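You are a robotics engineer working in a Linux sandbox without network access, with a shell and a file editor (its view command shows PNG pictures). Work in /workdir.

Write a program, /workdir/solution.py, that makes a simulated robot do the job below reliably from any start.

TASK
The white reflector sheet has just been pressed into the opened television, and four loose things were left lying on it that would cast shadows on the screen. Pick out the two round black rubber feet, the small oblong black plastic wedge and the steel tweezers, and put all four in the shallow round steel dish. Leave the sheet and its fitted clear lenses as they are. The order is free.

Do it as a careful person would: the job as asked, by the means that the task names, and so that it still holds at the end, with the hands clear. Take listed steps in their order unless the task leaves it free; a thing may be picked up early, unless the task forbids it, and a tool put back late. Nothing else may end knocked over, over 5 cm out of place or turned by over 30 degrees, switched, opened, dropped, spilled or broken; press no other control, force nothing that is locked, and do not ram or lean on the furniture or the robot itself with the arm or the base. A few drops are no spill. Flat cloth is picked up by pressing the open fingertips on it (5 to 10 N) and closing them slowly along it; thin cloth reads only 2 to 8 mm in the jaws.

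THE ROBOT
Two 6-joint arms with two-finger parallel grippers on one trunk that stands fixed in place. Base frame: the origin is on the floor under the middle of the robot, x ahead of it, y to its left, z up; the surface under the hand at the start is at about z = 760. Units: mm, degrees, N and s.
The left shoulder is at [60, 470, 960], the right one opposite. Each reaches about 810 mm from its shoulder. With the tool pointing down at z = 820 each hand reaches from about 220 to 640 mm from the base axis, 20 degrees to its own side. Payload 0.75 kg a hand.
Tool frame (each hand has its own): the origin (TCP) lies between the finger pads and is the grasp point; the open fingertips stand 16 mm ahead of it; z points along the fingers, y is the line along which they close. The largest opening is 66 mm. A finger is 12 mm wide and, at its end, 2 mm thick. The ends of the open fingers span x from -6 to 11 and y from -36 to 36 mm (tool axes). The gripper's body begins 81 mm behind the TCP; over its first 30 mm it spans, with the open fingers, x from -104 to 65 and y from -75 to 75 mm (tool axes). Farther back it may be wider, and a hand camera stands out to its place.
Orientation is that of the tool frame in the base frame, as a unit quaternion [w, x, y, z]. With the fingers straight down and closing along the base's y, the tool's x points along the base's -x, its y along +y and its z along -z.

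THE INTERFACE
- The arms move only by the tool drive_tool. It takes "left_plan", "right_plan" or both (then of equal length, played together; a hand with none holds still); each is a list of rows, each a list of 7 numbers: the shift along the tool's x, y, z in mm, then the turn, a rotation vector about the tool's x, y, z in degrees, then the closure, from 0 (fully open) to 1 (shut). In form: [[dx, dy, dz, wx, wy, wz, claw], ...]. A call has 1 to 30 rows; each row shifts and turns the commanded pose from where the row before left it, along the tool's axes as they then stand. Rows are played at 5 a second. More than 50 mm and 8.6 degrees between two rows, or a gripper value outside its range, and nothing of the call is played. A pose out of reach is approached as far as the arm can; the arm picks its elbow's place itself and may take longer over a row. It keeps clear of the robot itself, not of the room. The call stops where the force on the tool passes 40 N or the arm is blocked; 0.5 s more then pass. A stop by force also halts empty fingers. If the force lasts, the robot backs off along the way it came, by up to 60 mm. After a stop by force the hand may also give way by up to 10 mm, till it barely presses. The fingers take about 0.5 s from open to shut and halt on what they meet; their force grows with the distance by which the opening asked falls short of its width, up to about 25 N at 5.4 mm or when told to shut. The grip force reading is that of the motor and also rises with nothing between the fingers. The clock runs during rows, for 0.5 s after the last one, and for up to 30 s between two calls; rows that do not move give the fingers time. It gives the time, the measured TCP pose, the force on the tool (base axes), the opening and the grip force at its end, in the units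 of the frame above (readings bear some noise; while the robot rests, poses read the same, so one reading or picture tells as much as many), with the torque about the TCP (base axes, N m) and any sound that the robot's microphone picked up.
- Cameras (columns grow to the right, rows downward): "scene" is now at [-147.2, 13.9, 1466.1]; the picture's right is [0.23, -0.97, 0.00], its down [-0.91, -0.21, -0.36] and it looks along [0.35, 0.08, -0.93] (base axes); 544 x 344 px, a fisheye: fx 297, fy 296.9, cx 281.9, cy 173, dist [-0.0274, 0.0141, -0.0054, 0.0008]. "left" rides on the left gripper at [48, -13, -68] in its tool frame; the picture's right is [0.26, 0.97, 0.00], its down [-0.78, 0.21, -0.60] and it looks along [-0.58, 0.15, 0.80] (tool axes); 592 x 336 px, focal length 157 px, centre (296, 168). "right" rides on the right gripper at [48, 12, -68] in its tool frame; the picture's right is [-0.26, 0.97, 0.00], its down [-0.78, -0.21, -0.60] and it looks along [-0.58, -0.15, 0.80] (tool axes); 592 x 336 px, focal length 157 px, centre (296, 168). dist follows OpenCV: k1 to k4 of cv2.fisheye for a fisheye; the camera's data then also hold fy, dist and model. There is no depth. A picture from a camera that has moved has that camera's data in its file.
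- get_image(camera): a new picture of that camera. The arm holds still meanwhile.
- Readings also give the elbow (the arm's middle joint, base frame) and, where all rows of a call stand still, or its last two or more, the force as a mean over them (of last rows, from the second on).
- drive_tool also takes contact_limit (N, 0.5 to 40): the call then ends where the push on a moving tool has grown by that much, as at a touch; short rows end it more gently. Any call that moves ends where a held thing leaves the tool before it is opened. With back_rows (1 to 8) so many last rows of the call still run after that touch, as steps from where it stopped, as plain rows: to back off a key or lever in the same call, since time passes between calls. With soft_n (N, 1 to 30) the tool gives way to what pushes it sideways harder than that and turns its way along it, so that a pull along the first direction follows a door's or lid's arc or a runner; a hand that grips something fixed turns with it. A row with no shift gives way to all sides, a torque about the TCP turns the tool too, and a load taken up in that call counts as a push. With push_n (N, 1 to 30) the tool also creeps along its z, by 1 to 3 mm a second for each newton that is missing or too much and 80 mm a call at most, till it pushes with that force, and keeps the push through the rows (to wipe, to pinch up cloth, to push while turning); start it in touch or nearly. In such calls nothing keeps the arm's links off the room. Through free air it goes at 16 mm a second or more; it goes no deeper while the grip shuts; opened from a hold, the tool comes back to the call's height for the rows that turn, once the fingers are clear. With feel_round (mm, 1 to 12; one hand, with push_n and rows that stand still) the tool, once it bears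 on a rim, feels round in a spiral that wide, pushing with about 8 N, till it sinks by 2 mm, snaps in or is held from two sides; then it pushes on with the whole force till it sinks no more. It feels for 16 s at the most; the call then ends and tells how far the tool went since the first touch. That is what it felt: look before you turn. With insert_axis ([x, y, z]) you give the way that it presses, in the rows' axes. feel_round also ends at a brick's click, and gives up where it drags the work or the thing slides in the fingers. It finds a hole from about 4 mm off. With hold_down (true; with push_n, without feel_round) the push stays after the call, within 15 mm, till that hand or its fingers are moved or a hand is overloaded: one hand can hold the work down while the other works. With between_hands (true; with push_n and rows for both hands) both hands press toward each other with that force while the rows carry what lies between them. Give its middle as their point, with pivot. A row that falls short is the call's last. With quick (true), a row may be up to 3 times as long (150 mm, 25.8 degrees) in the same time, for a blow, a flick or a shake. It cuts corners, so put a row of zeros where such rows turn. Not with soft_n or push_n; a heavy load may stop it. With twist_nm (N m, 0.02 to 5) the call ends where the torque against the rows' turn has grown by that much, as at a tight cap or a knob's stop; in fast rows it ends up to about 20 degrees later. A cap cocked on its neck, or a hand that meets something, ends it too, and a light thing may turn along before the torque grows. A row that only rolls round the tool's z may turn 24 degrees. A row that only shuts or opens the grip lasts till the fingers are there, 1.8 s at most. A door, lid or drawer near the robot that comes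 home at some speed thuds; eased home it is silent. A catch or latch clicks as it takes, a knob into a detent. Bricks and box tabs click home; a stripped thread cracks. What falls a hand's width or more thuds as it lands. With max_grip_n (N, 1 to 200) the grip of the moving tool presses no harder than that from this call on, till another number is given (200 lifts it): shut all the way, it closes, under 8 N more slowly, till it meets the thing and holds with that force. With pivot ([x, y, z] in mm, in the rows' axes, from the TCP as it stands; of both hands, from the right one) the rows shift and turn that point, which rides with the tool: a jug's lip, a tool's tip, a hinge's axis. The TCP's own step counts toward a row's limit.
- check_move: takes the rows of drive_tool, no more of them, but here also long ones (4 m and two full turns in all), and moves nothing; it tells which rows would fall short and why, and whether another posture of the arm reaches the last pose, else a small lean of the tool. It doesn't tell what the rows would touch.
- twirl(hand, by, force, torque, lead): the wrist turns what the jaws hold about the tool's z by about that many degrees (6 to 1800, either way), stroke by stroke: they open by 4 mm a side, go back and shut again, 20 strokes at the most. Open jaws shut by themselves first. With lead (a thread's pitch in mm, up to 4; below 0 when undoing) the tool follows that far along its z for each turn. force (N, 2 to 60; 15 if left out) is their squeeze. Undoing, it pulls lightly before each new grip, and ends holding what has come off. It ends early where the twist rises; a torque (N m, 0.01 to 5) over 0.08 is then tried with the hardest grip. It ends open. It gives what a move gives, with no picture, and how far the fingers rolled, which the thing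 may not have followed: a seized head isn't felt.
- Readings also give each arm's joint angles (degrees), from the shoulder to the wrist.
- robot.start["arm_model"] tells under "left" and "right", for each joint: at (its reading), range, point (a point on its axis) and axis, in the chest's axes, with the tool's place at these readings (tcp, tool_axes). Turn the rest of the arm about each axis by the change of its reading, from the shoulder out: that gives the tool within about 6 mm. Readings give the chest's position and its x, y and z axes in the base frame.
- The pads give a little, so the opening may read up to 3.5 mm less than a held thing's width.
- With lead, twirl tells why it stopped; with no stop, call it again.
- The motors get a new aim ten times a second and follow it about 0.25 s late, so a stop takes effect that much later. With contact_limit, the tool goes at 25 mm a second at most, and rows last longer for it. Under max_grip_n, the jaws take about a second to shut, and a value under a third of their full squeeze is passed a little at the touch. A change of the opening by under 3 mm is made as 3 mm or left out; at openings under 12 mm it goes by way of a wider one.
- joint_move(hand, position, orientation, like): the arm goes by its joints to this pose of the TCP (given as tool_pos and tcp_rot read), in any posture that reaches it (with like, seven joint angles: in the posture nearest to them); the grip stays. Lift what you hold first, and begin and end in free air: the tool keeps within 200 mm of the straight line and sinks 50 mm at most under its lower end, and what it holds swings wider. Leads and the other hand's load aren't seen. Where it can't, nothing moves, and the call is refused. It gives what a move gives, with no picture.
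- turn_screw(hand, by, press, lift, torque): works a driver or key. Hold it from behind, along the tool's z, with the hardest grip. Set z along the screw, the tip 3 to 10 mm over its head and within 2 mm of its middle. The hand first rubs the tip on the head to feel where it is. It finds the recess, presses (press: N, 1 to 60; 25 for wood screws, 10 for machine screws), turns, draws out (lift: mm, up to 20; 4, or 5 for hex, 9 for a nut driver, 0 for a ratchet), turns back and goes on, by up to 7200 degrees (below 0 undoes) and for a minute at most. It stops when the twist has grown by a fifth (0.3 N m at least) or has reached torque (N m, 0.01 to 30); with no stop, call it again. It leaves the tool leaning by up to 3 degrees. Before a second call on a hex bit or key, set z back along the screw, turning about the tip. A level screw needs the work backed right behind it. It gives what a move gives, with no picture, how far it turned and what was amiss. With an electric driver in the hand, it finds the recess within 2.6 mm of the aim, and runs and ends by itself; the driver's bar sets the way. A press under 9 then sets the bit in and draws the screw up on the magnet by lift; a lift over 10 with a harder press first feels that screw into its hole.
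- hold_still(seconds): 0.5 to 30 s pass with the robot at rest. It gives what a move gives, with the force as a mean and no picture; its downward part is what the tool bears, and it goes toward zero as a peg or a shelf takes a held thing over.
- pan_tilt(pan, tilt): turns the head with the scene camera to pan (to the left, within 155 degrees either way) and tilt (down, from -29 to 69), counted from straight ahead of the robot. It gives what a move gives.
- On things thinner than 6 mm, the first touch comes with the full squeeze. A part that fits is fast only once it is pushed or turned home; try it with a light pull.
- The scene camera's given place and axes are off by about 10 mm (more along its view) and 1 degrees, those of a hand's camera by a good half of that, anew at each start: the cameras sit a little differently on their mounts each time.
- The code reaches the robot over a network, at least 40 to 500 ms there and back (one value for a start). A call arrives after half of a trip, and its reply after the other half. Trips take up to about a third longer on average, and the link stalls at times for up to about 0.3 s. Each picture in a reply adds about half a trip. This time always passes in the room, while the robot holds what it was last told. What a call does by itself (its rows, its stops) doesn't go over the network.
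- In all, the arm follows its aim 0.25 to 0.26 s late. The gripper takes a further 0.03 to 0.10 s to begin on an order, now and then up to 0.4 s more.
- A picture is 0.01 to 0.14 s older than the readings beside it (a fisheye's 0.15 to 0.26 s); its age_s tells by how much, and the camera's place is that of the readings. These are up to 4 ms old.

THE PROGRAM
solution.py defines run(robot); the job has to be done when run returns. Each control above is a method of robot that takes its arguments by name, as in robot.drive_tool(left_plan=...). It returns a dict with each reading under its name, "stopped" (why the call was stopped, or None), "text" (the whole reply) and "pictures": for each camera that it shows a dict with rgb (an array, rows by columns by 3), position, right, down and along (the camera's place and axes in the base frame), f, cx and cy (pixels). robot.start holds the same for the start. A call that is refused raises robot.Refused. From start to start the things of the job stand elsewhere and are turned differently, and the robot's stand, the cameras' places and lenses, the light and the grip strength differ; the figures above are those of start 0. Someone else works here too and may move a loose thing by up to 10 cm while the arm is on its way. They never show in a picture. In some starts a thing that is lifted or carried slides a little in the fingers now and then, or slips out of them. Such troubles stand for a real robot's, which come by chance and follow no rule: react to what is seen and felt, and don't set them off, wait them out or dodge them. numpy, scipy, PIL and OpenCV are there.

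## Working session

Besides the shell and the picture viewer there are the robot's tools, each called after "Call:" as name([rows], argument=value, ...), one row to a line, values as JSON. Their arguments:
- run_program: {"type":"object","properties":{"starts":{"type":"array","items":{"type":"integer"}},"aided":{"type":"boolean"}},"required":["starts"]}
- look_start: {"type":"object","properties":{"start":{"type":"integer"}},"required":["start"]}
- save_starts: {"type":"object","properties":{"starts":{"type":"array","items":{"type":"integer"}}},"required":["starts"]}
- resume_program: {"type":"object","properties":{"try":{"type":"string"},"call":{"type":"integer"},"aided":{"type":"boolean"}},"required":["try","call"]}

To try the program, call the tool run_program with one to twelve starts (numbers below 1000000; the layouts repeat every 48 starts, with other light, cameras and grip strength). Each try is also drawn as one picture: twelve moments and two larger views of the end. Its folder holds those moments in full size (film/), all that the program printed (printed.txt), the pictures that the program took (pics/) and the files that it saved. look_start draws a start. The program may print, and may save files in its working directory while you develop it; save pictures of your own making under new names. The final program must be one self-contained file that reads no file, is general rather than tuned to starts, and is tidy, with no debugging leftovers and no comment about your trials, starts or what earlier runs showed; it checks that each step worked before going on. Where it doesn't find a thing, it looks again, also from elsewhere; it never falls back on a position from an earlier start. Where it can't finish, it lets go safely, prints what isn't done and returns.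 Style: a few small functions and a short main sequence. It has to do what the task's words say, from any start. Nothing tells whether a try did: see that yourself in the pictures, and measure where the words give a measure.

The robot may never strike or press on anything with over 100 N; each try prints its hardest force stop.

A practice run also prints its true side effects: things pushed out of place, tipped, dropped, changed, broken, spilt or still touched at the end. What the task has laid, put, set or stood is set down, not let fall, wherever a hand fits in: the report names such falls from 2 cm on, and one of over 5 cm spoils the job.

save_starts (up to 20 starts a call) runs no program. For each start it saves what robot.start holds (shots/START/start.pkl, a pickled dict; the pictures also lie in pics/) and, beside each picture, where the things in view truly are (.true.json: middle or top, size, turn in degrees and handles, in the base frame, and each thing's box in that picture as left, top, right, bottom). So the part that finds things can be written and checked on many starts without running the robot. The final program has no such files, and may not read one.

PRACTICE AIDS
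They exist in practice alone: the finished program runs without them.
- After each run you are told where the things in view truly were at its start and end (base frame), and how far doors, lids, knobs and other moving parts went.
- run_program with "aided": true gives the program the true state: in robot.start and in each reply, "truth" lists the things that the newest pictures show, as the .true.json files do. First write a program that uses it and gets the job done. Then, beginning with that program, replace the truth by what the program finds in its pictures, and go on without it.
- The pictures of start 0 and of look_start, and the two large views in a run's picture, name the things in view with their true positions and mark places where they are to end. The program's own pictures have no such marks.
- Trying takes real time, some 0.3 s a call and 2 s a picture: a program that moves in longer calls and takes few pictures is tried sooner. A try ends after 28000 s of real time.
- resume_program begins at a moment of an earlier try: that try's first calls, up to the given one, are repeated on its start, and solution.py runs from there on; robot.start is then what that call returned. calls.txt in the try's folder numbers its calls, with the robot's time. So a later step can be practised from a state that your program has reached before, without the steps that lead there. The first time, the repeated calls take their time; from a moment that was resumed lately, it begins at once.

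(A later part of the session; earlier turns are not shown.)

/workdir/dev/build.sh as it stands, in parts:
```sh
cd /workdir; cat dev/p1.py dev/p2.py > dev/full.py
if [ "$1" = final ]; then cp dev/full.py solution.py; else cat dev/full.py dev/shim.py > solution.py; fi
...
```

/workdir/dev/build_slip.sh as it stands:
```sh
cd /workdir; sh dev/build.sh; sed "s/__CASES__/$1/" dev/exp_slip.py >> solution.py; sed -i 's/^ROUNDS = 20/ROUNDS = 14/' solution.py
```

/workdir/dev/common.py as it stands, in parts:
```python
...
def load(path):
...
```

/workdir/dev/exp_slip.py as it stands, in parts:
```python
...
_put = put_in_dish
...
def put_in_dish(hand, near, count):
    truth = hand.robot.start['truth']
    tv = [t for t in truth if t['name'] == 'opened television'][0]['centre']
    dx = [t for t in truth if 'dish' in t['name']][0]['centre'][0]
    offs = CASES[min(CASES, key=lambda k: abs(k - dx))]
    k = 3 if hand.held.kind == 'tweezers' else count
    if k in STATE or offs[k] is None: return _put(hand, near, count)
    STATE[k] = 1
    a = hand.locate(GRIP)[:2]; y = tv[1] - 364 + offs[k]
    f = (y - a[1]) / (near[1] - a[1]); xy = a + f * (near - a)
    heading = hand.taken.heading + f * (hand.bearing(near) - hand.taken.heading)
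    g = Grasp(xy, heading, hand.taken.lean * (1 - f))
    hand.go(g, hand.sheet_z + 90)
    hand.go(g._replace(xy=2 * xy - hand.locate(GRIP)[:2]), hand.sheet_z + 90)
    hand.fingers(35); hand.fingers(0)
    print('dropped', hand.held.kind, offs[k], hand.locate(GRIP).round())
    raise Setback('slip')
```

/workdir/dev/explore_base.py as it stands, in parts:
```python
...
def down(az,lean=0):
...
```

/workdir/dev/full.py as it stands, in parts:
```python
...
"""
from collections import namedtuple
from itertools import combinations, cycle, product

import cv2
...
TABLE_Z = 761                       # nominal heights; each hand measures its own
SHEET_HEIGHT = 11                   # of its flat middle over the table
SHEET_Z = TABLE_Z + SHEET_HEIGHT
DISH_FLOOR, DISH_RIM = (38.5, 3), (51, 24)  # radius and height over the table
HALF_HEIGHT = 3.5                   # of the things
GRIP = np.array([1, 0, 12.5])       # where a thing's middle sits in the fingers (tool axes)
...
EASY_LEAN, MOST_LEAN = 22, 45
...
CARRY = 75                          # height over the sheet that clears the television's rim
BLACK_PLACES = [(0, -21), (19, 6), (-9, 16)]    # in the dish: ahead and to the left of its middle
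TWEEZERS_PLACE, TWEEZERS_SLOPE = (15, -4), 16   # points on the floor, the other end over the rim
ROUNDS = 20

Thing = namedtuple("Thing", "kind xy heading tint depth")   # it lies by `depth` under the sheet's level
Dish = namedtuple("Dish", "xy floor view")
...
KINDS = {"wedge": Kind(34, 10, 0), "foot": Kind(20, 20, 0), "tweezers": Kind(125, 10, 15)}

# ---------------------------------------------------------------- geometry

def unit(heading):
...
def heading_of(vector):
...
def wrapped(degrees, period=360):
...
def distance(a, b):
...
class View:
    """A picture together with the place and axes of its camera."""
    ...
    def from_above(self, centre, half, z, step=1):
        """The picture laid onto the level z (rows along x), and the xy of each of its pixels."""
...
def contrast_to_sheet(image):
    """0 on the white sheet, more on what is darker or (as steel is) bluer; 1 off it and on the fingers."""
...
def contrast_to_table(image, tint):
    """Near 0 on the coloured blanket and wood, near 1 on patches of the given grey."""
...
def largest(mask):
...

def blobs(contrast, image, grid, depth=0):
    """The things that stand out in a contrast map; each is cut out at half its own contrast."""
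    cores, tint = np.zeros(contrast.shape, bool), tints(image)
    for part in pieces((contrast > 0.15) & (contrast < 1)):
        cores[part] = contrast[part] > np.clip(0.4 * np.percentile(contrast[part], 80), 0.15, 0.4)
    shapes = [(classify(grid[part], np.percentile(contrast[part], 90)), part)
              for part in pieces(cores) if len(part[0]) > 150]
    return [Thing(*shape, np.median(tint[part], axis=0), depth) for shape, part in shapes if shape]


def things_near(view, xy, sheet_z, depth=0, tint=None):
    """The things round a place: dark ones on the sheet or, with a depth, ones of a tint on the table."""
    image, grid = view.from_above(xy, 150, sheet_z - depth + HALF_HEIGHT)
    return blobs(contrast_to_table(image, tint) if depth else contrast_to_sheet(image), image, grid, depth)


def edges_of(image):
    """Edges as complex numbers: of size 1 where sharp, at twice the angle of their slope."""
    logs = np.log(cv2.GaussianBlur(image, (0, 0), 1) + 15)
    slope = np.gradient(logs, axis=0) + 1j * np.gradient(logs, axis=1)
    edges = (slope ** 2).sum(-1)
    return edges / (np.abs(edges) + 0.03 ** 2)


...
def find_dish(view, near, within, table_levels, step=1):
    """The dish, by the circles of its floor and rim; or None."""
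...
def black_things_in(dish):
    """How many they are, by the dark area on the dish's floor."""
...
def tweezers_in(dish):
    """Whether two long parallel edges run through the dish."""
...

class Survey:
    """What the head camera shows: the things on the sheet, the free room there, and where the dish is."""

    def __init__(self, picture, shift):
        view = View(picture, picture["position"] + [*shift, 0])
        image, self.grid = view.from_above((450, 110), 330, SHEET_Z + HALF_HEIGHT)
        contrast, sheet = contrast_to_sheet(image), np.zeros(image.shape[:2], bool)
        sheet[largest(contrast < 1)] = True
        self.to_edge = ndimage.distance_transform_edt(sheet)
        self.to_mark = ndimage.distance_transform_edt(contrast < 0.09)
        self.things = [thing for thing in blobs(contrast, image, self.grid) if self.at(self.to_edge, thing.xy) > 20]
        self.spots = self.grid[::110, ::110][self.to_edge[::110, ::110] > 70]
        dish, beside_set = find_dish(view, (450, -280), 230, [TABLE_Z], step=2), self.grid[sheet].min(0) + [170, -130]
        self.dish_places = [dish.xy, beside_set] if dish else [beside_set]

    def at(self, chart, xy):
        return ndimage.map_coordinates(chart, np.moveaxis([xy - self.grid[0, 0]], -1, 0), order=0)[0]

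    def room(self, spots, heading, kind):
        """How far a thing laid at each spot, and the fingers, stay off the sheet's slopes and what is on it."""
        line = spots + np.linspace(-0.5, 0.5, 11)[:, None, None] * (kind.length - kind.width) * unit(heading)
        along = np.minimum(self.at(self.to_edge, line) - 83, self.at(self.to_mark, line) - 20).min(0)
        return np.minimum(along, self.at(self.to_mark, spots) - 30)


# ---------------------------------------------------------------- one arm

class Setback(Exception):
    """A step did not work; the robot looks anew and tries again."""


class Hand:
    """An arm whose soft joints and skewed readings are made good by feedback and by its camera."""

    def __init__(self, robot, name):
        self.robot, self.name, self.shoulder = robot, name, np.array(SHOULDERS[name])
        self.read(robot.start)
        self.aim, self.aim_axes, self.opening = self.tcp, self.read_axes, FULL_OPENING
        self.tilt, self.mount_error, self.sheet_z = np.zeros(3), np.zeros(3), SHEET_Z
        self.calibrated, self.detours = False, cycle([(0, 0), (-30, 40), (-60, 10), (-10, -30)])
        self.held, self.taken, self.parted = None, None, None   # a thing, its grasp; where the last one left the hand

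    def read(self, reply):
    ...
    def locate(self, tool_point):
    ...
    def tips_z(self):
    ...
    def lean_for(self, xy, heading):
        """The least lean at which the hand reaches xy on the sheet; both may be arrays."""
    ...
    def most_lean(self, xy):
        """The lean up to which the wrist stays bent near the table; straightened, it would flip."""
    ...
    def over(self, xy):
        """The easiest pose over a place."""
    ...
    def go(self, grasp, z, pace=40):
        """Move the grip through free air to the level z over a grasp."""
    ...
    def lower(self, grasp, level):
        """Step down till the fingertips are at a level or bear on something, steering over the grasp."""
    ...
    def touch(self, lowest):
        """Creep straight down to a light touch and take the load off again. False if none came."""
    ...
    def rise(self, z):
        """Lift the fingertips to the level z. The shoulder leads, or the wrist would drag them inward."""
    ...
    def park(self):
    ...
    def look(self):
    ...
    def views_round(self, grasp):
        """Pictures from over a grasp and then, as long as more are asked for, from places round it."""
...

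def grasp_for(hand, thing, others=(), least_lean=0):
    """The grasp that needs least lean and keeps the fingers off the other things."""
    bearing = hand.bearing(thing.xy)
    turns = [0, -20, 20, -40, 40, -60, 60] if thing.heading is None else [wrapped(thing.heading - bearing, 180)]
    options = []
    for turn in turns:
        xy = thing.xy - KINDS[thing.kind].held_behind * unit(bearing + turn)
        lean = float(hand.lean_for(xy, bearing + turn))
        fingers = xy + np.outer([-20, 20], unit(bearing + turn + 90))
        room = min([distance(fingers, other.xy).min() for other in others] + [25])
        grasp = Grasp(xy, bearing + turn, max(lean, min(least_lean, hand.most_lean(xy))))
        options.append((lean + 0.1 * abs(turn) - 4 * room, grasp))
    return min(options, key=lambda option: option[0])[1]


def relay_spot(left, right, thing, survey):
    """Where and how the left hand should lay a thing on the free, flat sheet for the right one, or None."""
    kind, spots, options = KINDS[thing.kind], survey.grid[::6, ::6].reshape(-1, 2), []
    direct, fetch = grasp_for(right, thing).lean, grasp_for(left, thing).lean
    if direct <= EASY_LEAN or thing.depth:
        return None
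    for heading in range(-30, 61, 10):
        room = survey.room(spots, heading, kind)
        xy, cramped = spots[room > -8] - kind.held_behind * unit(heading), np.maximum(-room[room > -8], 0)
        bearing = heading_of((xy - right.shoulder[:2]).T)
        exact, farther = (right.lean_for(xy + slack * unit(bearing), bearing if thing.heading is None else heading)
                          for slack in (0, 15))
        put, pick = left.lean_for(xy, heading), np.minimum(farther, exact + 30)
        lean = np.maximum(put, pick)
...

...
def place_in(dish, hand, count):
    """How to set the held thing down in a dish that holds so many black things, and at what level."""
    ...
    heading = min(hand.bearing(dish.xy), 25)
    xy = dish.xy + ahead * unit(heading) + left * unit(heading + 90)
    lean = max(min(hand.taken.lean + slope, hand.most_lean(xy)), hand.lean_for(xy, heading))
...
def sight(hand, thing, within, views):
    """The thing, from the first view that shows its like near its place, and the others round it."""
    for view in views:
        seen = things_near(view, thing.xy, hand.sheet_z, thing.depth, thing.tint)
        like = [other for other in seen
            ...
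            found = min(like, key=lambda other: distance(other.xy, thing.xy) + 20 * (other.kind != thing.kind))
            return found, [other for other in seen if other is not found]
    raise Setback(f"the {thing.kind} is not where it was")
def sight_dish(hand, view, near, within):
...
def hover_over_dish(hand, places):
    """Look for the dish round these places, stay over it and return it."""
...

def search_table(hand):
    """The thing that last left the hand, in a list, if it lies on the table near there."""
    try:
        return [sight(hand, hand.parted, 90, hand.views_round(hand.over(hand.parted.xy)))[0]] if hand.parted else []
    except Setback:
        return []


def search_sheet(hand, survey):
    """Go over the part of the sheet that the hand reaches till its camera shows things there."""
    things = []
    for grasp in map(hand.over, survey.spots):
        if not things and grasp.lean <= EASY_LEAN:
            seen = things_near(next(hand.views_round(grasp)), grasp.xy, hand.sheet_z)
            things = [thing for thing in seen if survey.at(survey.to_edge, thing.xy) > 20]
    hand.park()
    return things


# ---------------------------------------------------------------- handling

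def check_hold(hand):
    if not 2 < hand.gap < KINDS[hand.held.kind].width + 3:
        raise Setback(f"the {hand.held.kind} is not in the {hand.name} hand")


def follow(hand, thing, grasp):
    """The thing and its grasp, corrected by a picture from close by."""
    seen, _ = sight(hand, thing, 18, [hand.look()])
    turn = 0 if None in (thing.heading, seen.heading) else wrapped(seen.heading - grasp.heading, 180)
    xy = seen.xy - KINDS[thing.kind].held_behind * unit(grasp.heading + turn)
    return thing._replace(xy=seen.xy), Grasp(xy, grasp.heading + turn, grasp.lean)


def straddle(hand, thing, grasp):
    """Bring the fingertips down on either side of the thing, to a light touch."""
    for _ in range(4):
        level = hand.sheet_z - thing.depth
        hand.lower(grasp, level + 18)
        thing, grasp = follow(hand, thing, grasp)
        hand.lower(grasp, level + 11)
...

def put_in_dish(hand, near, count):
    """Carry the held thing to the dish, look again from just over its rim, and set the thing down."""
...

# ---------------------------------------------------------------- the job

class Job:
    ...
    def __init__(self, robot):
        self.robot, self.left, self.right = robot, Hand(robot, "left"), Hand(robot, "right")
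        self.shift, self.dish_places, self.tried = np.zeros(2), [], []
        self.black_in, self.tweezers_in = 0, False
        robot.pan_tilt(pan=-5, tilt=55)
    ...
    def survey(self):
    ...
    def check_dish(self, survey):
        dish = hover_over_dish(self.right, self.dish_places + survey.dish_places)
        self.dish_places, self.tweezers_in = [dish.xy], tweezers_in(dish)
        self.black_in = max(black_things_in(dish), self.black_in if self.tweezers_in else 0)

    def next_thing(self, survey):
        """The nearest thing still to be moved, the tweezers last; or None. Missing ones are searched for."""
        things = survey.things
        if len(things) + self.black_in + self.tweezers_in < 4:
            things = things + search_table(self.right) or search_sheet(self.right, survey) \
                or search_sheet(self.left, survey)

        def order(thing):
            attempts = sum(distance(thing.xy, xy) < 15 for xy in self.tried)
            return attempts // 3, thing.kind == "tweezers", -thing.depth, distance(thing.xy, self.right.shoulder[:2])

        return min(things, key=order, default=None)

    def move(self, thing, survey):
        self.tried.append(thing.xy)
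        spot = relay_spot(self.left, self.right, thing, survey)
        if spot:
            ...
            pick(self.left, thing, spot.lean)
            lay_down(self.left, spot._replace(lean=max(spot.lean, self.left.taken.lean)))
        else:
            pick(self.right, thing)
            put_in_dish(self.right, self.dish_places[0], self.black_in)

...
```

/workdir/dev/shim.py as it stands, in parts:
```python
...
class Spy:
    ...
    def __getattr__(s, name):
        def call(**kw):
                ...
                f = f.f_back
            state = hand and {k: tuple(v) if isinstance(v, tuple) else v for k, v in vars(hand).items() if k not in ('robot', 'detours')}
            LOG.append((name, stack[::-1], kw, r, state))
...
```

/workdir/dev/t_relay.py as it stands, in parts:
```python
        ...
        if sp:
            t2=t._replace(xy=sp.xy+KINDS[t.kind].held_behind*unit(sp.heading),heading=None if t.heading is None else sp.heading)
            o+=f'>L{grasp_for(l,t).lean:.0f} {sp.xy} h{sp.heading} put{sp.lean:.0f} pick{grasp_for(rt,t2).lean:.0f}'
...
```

View /workdir/dev/m.png

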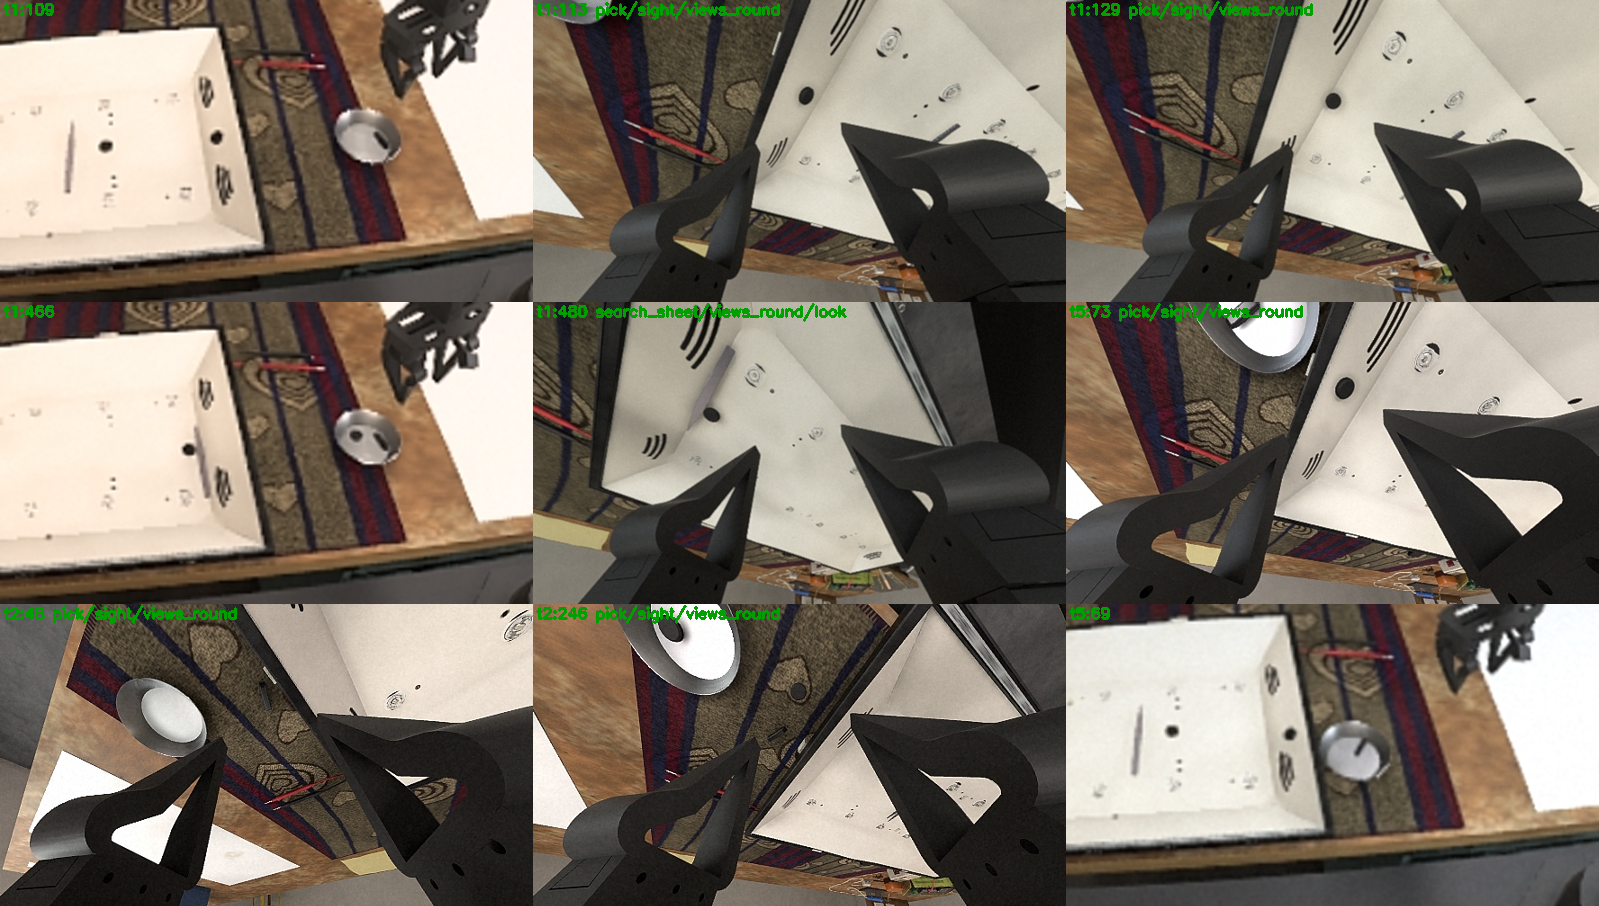

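```bash
cd /workdir; cp dev/p1.py dev/p1_b.py; cp dev/p2.py dev/p2_b.py; python3 - <<'E'
def sub(s,a,b):
    assert s.count(a)==1,(s.count(a),a); return s.replace(a,b)
p=open('dev/p1.py').read()
p=sub(p,'''SHEET_Z = TABLE_Z + SHEET_HEIGHT
''','''SHEET_Z = TABLE_Z + SHEET_HEIGHT
SLOPE_WIDTH, SLOPE_HEIGHT = 55, 37  # of the sheet's raised sides
''')
p=sub(p,"TWEEZERS_PLACE, TWEEZERS_SLOPE = (15, -4), 16","TWEEZERS_PLACE, TWEEZERS_SLOPE = (30, -4), 16")
a=p.index('Thing = namedtuple');b=p.index('# ---------------------------------------------------------------- geometry')
p=p[:a]+'''# A stray thing lies on the table. Height is that of its ground over the flat sheet; wall is the
# heading across a wall or slope of the television that is within a finger's reach of it.
Thing = namedtuple("Thing", "kind xy heading tint stray height wall", defaults=(False, 0, None))
Dish = namedtuple("Dish", "xy floor view")
Grasp = namedtuple("Grasp", "xy heading lean")
SIZES = {"wedge": (34, 10), "foot": (20, 20), "tweezers": (125, 10)}


'''+p[b:]
p=sub(p,"def blobs(contrast, image, grid, depth=0):","def blobs(contrast, image, grid):")
p=sub(p,"np.median(tint[part], axis=0), depth)","np.median(tint[part], axis=0))")
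a=p.index('def things_near');b=p.index('def edges_of')
p=p[:a]+'''def things_near(view, xy, level, tint=None):
    """The things round a place: dark ones on the sheet or, given a tint, ones of that on the table."""
    image, grid = view.from_above(xy, 150, level + HALF_HEIGHT)
    return blobs(contrast_to_sheet(image) if tint is None else contrast_to_table(image, tint), image, grid)


'''+p[b:]
open('dev/p1.py','w').write(p)

s=open('dev/p2.py').read()
a=s.index('class Survey');b=s.index('# ---------------------------------------------------------------- one arm')
s=s[:a]+'''class Survey:
    """What the head camera shows: the things on the sheet, the free room there, and where the dish is."""

    def __init__(self, picture, shift):
        view = View(picture, picture["position"] + [*shift, 0])
        image, self.grid = view.from_above((450, 90), 350, SHEET_Z + HALF_HEIGHT)
        at_rim, _ = view.from_above((450, 90), 350, SHEET_Z + SLOPE_HEIGHT)
        contrast, sheet = contrast_to_sheet(image), np.zeros(image.shape[:2], bool)
        sheet[largest(contrast_to_sheet(at_rim) < 1)] = True
        self.to_edge = ndimage.distance_transform_edt(sheet) - ndimage.distance_transform_edt(~sheet)
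        self.to_mark = ndimage.distance_transform_edt(contrast < 0.09)
        self.things = self.on_sheet(blobs(contrast, image, self.grid))
        self.spots = self.grid[::110, ::110][self.to_edge[::110, ::110] > 60]
        dish, beside = find_dish(view, (450, -280), 230, [TABLE_Z], step=2), self.grid[sheet].min(0) + [190, -130]
        self.dish_places = [dish.xy, beside] if dish else [beside]

    def at(self, chart, xy):
        return ndimage.map_coordinates(chart, np.moveaxis([xy - self.grid[0, 0]], -1, 0), order=0, mode="nearest")[0]

    def on_sheet(self, things):
        return [thing for thing in things if self.at(self.to_edge, thing.xy) > 5]

    def grounded(self, thing):
        """The thing with its height and its wall."""
        to_edge = self.at(self.to_edge, thing.xy)
        across = self.at(self.to_edge, thing.xy + 20 * np.eye(2)) - self.at(self.to_edge, thing.xy - 20 * np.eye(2))
        height = -SHEET_HEIGHT if thing.stray else SLOPE_HEIGHT * max(1 - to_edge / SLOPE_WIDTH, 0)
        return thing._replace(height=height, wall=heading_of(across) if -60 < to_edge < SLOPE_WIDTH + 13 else None)

    def room(self, spots, heading, kind):
        """How far a thing laid at each spot, and the fingers, stay off the sheet's slopes and what is on it."""
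        line = spots + np.linspace(-0.5, 0.5, 11)[:, None, None] * np.subtract(*SIZES[kind]) * unit(heading)
        along = np.minimum(self.at(self.to_edge, line) - SLOPE_WIDTH - 25, self.at(self.to_mark, line) - 20).min(0)
        return np.minimum(along, self.at(self.to_mark, spots) - 30)


'''+s[b:]
s=sub(s,"self.held, self.taken, self.parted = None, None, None   # a thing, its grasp; where the last one left the hand",
 "self.held, self.taken, self.parted = None, None, []     # a thing and its grasp; things where they left the hand")
a=s.index('def grasp_for');b=s.index('def relay_spot')
s=s[:a]+'''def held_behind(thing):
    """How far behind its middle a thing is held: the tweezers so that the fingers come down in the dish."""
    return 15 if thing.kind == "tweezers" and thing.wall is None else 0


def grasp_for(hand, thing, others=(), least_lean=0):
    """The grasp that needs least lean and keeps the fingers off the other things."""
    bearing, options = hand.bearing(thing.xy), []
    turns = [0, -20, 20, -40, 40, -60, 60] if thing.heading is None else [wrapped(thing.heading - bearing, 180)]
    if thing.wall is not None:      # close along the wall, as far as the thing's length allows
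        play = 45 * thing.stray if thing.kind == "tweezers" else 180
        turns = [np.clip(wrapped(thing.wall - bearing, 180), turns[0] - play, turns[0] + play)]
        least_lean = 25 * thing.stray
    for turn in turns:
        xy = thing.xy - held_behind(thing) * unit(bearing + turn)
        lean = float(hand.lean_for(xy, bearing + turn))
        fingers = xy + np.outer([-20, 20], unit(bearing + turn + 90))
        room = min([distance(fingers, other.xy).min() for other in others] + [25])
        grasp = Grasp(xy, bearing + turn, max(lean, min(least_lean, hand.most_lean(xy))))
        options.append((lean + 0.1 * abs(turn) - 4 * room, grasp))
    return min(options, key=lambda option: option[0])[1]


'''+s[b:]
s=sub(s,"kind, spots, options = KINDS[thing.kind], survey.grid[::6, ::6].reshape(-1, 2), []","spots, options = survey.grid[::6, ::6].reshape(-1, 2), []")
s=sub(s,"if direct <= EASY_LEAN or thing.depth:","if direct <= EASY_LEAN or thing.stray:")
s=sub(s,"survey.room(spots, heading, kind)","survey.room(spots, heading, thing.kind)")
s=sub(s,"spots[room > -8] - kind.held_behind * unit(heading)","spots[room > -8] - held_behind(thing) * unit(heading)")
s=sub(s,"xy = dish.xy + ahead * unit(heading)","xy = dish.xy + (ahead - held_behind(hand.held)) * unit(heading)")
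s=sub(s,"seen = things_near(view, thing.xy, hand.sheet_z, thing.depth, thing.tint)","seen = things_near(view, thing.xy, hand.sheet_z + thing.height, thing.tint if thing.stray else None)")
s=sub(s,"return found, [other for other in seen if other is not found]","return Thing(*found[:4], *thing[4:]), [other for other in seen if other is not found]")
a=s.index('def search_table');b=s.index('# ---------------------------------------------------------------- the job')
s=s[:a]+'''def search_table(hand):
    """A thing that lies on the table near where it left the hand, in a list."""
    for thing in hand.parted:
        with suppress(Setback):
            return [sight(hand, thing, 90, hand.views_round(hand.over(thing.xy)))[0]]
    return []


def search_sheet(hand, survey):
    """Go over the part of the sheet that the hand reaches till its camera shows things there."""
    things = []
    for grasp in map(hand.over, survey.spots):
        if not things and grasp.lean <= EASY_LEAN:
            things = survey.on_sheet(things_near(next(hand.views_round(grasp)), grasp.xy, hand.sheet_z))
    hand.park()
    return things


# ---------------------------------------------------------------- handling

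def check_hold(hand):
    widest = SIZES[hand.held.kind][1] if hand.held.wall is None else SIZES["wedge"][0]
    if not 2 < hand.gap < widest + 3:
        raise Setback(f"the {hand.name} hand does not hold the {hand.held.kind}")


def follow(hand, thing, grasp):
    """The thing and its grasp, corrected by a picture from close by."""
    seen, _ = sight(hand, thing, 18, [hand.look()])
    heading = grasp.heading
    if thing.wall is None and None not in (thing.heading, seen.heading):
        heading += wrapped(seen.heading - heading, 180)
    return thing._replace(xy=seen.xy), Grasp(seen.xy - held_behind(thing) * unit(heading), heading, grasp.lean)


def straddle(hand, thing, grasp):
    """Bring the fingertips down on either side of the thing, to a light touch."""
    for _ in range(4):
        level = hand.sheet_z + thing.height
        hand.lower(grasp, level + 18)
        thing, grasp = follow(hand, thing, grasp)
        hand.lower(grasp, level + 11)
        if not hand.touch(level - 15):
            raise Setback(f"nothing was felt beside the {thing.kind}")
        if thing.wall is None and abs(hand.tips_z() - level) < 6:
            hand.sheet_z += hand.tips_z() - level
        thing, grasp = follow(hand, thing, grasp)
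        ahead, aside = unit(grasp.heading + np.array([0, 90])) @ (grasp.xy - hand.locate(GRIP)[:2])
        if abs(ahead) < 0.2 * np.clip(SIZES[thing.kind][0], 25, 50) and abs(aside) < 6:
            return grasp
        hand.rise(level + 35)
    raise Setback(f"the fingers did not come round the {thing.kind}")


def pick(hand, thing, least_lean=0):
    """Home in on a thing, take it and lift it."""
    thing, others = sight(hand, thing, 45, hand.views_round(grasp_for(hand, thing, least_lean=least_lean)))
    grasp = grasp_for(hand, thing, others, least_lean)
    if grasp.lean > MOST_LEAN:
        raise Setback(f"the {thing.kind} lies out of the {hand.name} hand's reach")
    hand.go(grasp, hand.sheet_z + 60 + max(thing.height, 0))
    thing, grasp = follow(hand, thing, grasp)
    hand.opening = SIZES[thing.kind][1] + 22 if thing.wall is None else 48
    hand.held, hand.taken = thing, straddle(hand, thing, grasp)
    for opening in () if thing.wall is None else (34, 20):  # the fingers sink as they close down a slope
        hand.fingers(opening)
        hand.touch(hand.tips_z() - 15)
    hand.fingers(0)
    check_hold(hand)
    hand.rise(hand.sheet_z + CARRY)
    check_hold(hand)


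def set_down(hand, grasp, level):
    """Lower the held thing till it rests at about that level."""
    hand.lower(grasp, level + 12)
    felt = hand.touch(level - 15)
    check_hold(hand)
    if not felt or hand.tips_z() > level + 18:
        raise Setback(f"the {hand.held.kind} did not come to rest where it should")


def let_go(hand):
    hand.parted.append(hand.held._replace(xy=hand.locate(GRIP)[:2], stray=True, height=-SHEET_HEIGHT))
    hand.fingers(hand.gap + 10)
    hand.held = None
    hand.rise(hand.sheet_z + CARRY)


def lay_down(hand, grasp, level):
    hand.go(grasp, hand.sheet_z + CARRY, pace=30)
    check_hold(hand)
    if hand.held.kind == "tweezers":    # their points would pierce the sheet if pressed on it
        hand.lower(grasp._replace(lean=grasp.lean + 2), level + 9)
    else:
        set_down(hand, grasp, level)
    let_go(hand)


def clear(hand):
    """Empty the hand safely and park it: what it still holds goes back to where it was taken."""
    if hand.held:
        level = hand.sheet_z + hand.held.height
        if hand.gap > 2 and distance(hand.locate(GRIP), [*hand.taken.xy, level]) > 25:
            hand.rise(hand.sheet_z + CARRY)
            lay_down(hand, hand.taken, level)
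        else:
            let_go(hand)
    hand.park()


def put_in_dish(hand, dish, count):
    """Carry the held thing to the dish, look again from just over its rim, and set the thing down."""
    for _ in range(3):
        grasp, _ = place_in(dish, hand, count)
        hand.go(grasp, hand.sheet_z + CARRY, pace=30)
        check_hold(hand)
        hand.lower(grasp, dish.floor + 42)
        seen = sight_dish(hand, hand.look(), dish.xy, 20)
        if seen:
            set_down(hand, *place_in(seen, hand, count))
            return let_go(hand)
        hand.rise(hand.sheet_z + CARRY)
        dish = hover_over_dish(hand, [dish.xy])
    raise Setback(f"the {hand.held.kind} did not come down in the dish")


'''+s[b:]
s=sub(s,"self.shift, self.dish_places, self.tried = np.zeros(2), [], []\n        self.black_in, self.tweezers_in = 0, False","self.shift, self.tried = np.zeros(2), []\n        self.dish, self.black_in, self.tweezers_in = None, 0, False")
s=sub(s,'''        dish = hover_over_dish(self.right, self.dish_places + survey.dish_places)
        self.dish_places, self.tweezers_in = [dish.xy], tweezers_in(dish)
        self.black_in = max(black_things_in(dish), self.black_in if self.tweezers_in else 0)
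''','''        self.dish = hover_over_dish(self.right, ([self.dish.xy] if self.dish else []) + survey.dish_places)
        self.tweezers_in = tweezers_in(self.dish)
        self.black_in = max(black_things_in(self.dish), self.black_in if self.tweezers_in else 0)
''')
a=s.index("        things = survey.things\n        if len(things)");b=s.index("    def move(")
s=s[:a]+'''        things = survey.things
        if len(things) + self.black_in + self.tweezers_in >= 4:
            self.right.parted.clear()
        else:
            things = things + search_table(self.right)
            things = things or search_sheet(self.right, survey) or search_sheet(self.left, survey)

        def order(thing):
            attempts = sum(distance(thing.xy, xy) < 15 for xy in self.tried)
            return attempts // 3, thing.kind == "tweezers", distance(thing.xy, self.right.shoulder[:2])

        return min(map(survey.grounded, things), key=order, default=None)

'''+s[b:]
s=sub(s,"spot._replace(lean=max(spot.lean, self.left.taken.lean)))","spot._replace(lean=max(spot.lean, self.left.taken.lean)), self.left.sheet_z)")
s=sub(s,"put_in_dish(self.right, self.dish_places[0], self.black_in)","put_in_dish(self.right, self.dish, self.black_in)")
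open('dev/p2.py','w').write(s)
p=open('dev/p1.py').read()
p=sub(p,"from collections import namedtuple\n","from collections import namedtuple\nfrom contextlib import suppress\n")
open('dev/p1.py','w').write(p)
e=open('dev/exp_slip.py').read()
e=e.replace("def put_in_dish(hand, near, count):","def put_in_dish(hand, dish, count):\n    near = dish.xy").replace("_put(hand, near, count)","_put(hand, dish, count)")
open('dev/exp_slip.py','w').write(e)
t=open('dev/t_relay.py').read().replace("KINDS[t.kind].held_behind","held_behind(t)");open('dev/t_relay.py','w').write(t)
E
sed -i "s/tuple(v) if isinstance(v, tuple) else v for k, v in vars(hand).items() if k not in ('robot', 'detours')/tuple(v) if isinstance(v, tuple) else v for k, v in vars(hand).items() if k not in ('robot', 'detours', 'parted')/" dev/shim.py
sh dev/build.sh; grep -n "KINDS\|depth" dev/full.py; python3 dev/t_scene.py | tr '|' '\n' | awk '{printf "%s %s %s | ",$1,$2,$NF}'; echo; python3 dev/t_relay.py 0 1 9 14 20
cat > dev/t_ground.py <<'E'
import sys,pickle;sys.path.insert(0,'dev');from full import *
np.set_printoptions(precision=0,suppress=True,linewidth=200)
for a in sys.argv[1:]:
    run,i=a.split(':');st,L=pickle.load(open(f'runs/{run}/log.pkl','rb'))
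    S=Survey(L[3][3]['pictures']['scene'],[0,0]);w=[t['centre'] for t in st['truth'] if 'wedge' in t['name']][0]
    sh=w[:2]-[t for t in S.things if t.kind=='wedge'][0].xy
    S=Survey(L[int(i)][3]['pictures']['scene'],sh)
    print(a,[(t.kind[0],t.xy.round().tolist(),round(float(S.at(S.to_edge,t.xy))),round(t.height),t.wall and round(t.wall)) for t in map(S.grounded,S.things)],[round(float(S.at(S.to_edge,np.array(p)))) for p in([430,-148],[430,-185],[251,100],[652,100])])
E
python3 dev/t_ground.py 024_start1:{109,125,466} 024_start5:{69,114} 024_start2:42
```

```text
0 fftw 8 | 1 fftw 12 | 2 fftw 12 | 3 fftw 12 | 4 fftw 13 | 5 fftw 12 | 6 fftw 11 | 7 fftw 10 | 8 fftw 12 | 9 fftw 8 | 10 fftw 13 | 11 fftw 8 | 12 fftw 9 | 13 fftw 13 | 14 fftw 5 | 15 fftw 13 | 16 fftw 6 | 17 fftw 10 | 18 fftw 12 | 19 fftw 4 | 20 fftw 6 | 21 fftw 13 | 22 fftw 10 | 23 fftw 13 |     | 
0 [436. 139.] w14 | f22 | f32>L0 [394.  -8.] h-20 put5 pick1 | t90>L0 [373.  37.] h10 put0 pick12
1 [435.  90.] w0 | f11 | f20 | t90>L0 [369. -12.] h-30 put2 pick0
9 [482. 143.] w34>L24 [382.  40.] h40 put0 pick10 | f32>L11 [376.  34.] h-20 put0 pick7 | f42>L3 [376.  34.] h-20 put0 pick7 | t90>L0 [411.  38.] h30 put0 pick15
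14 [487. 193.] w90>L12 [442.  52.] h50 put0 pick22 | f90>L2 [442.  34.] h-30 put3 pick18 | f90>L0 [442.  34.] h-30 put3 pick18 | t90>L0 [452.  69.] h60 put0 pick28
20 [490. 192.] w90>L12 [448.  58.] h50 put0 pick24 | f90>L3 [448.  34.] h-20 put5 pick19 | f90>L0 [448.  34.] h-20 put5 pick19 | t90>L0 [458.  69.] h60 put0 pick29
024_start1:109 [('t', [434.0, 90.0], 186, 0, None), ('f', [451.0, -121.0], 28, 18, 92), ('f', [449.0, 38.0], 186, 0, None)] [1, -36, 3, -5]
024_start1:125 [('t', [435.0, 91.0], 186, 0, None), ('f', [437.0, -91.0], 57, 0, 92), ('f', [448.0, 40.0], 188, 0, None)] [2, -36, 3, -6]
024_start1:466 [] [1, -36, 3, -5]
024_start5:69 [('t', [438.0, 90.0], 189, 0, None), ('f', [429.0, -130.0], 18, 25, 90), ('f', [450.0, 39.0], 187, 0, None)] [1, -37, 3, -1]
024_start5:114 [('t', [438.0, 90.0], 189, 0, None), ('f', [427.0, -126.0], 22, 22, 89), ('f', [450.0, 39.0], 187, 0, None)] [1, -37, 3, 1]
024_start2:42 [('t', [438.0, 93.0], 190, 0, None), ('f', [450.0, 0.0], 150, 0, None), ('f', [450.0, 40.0], 190, 0, None)] [2, -35, 3, 8]
```

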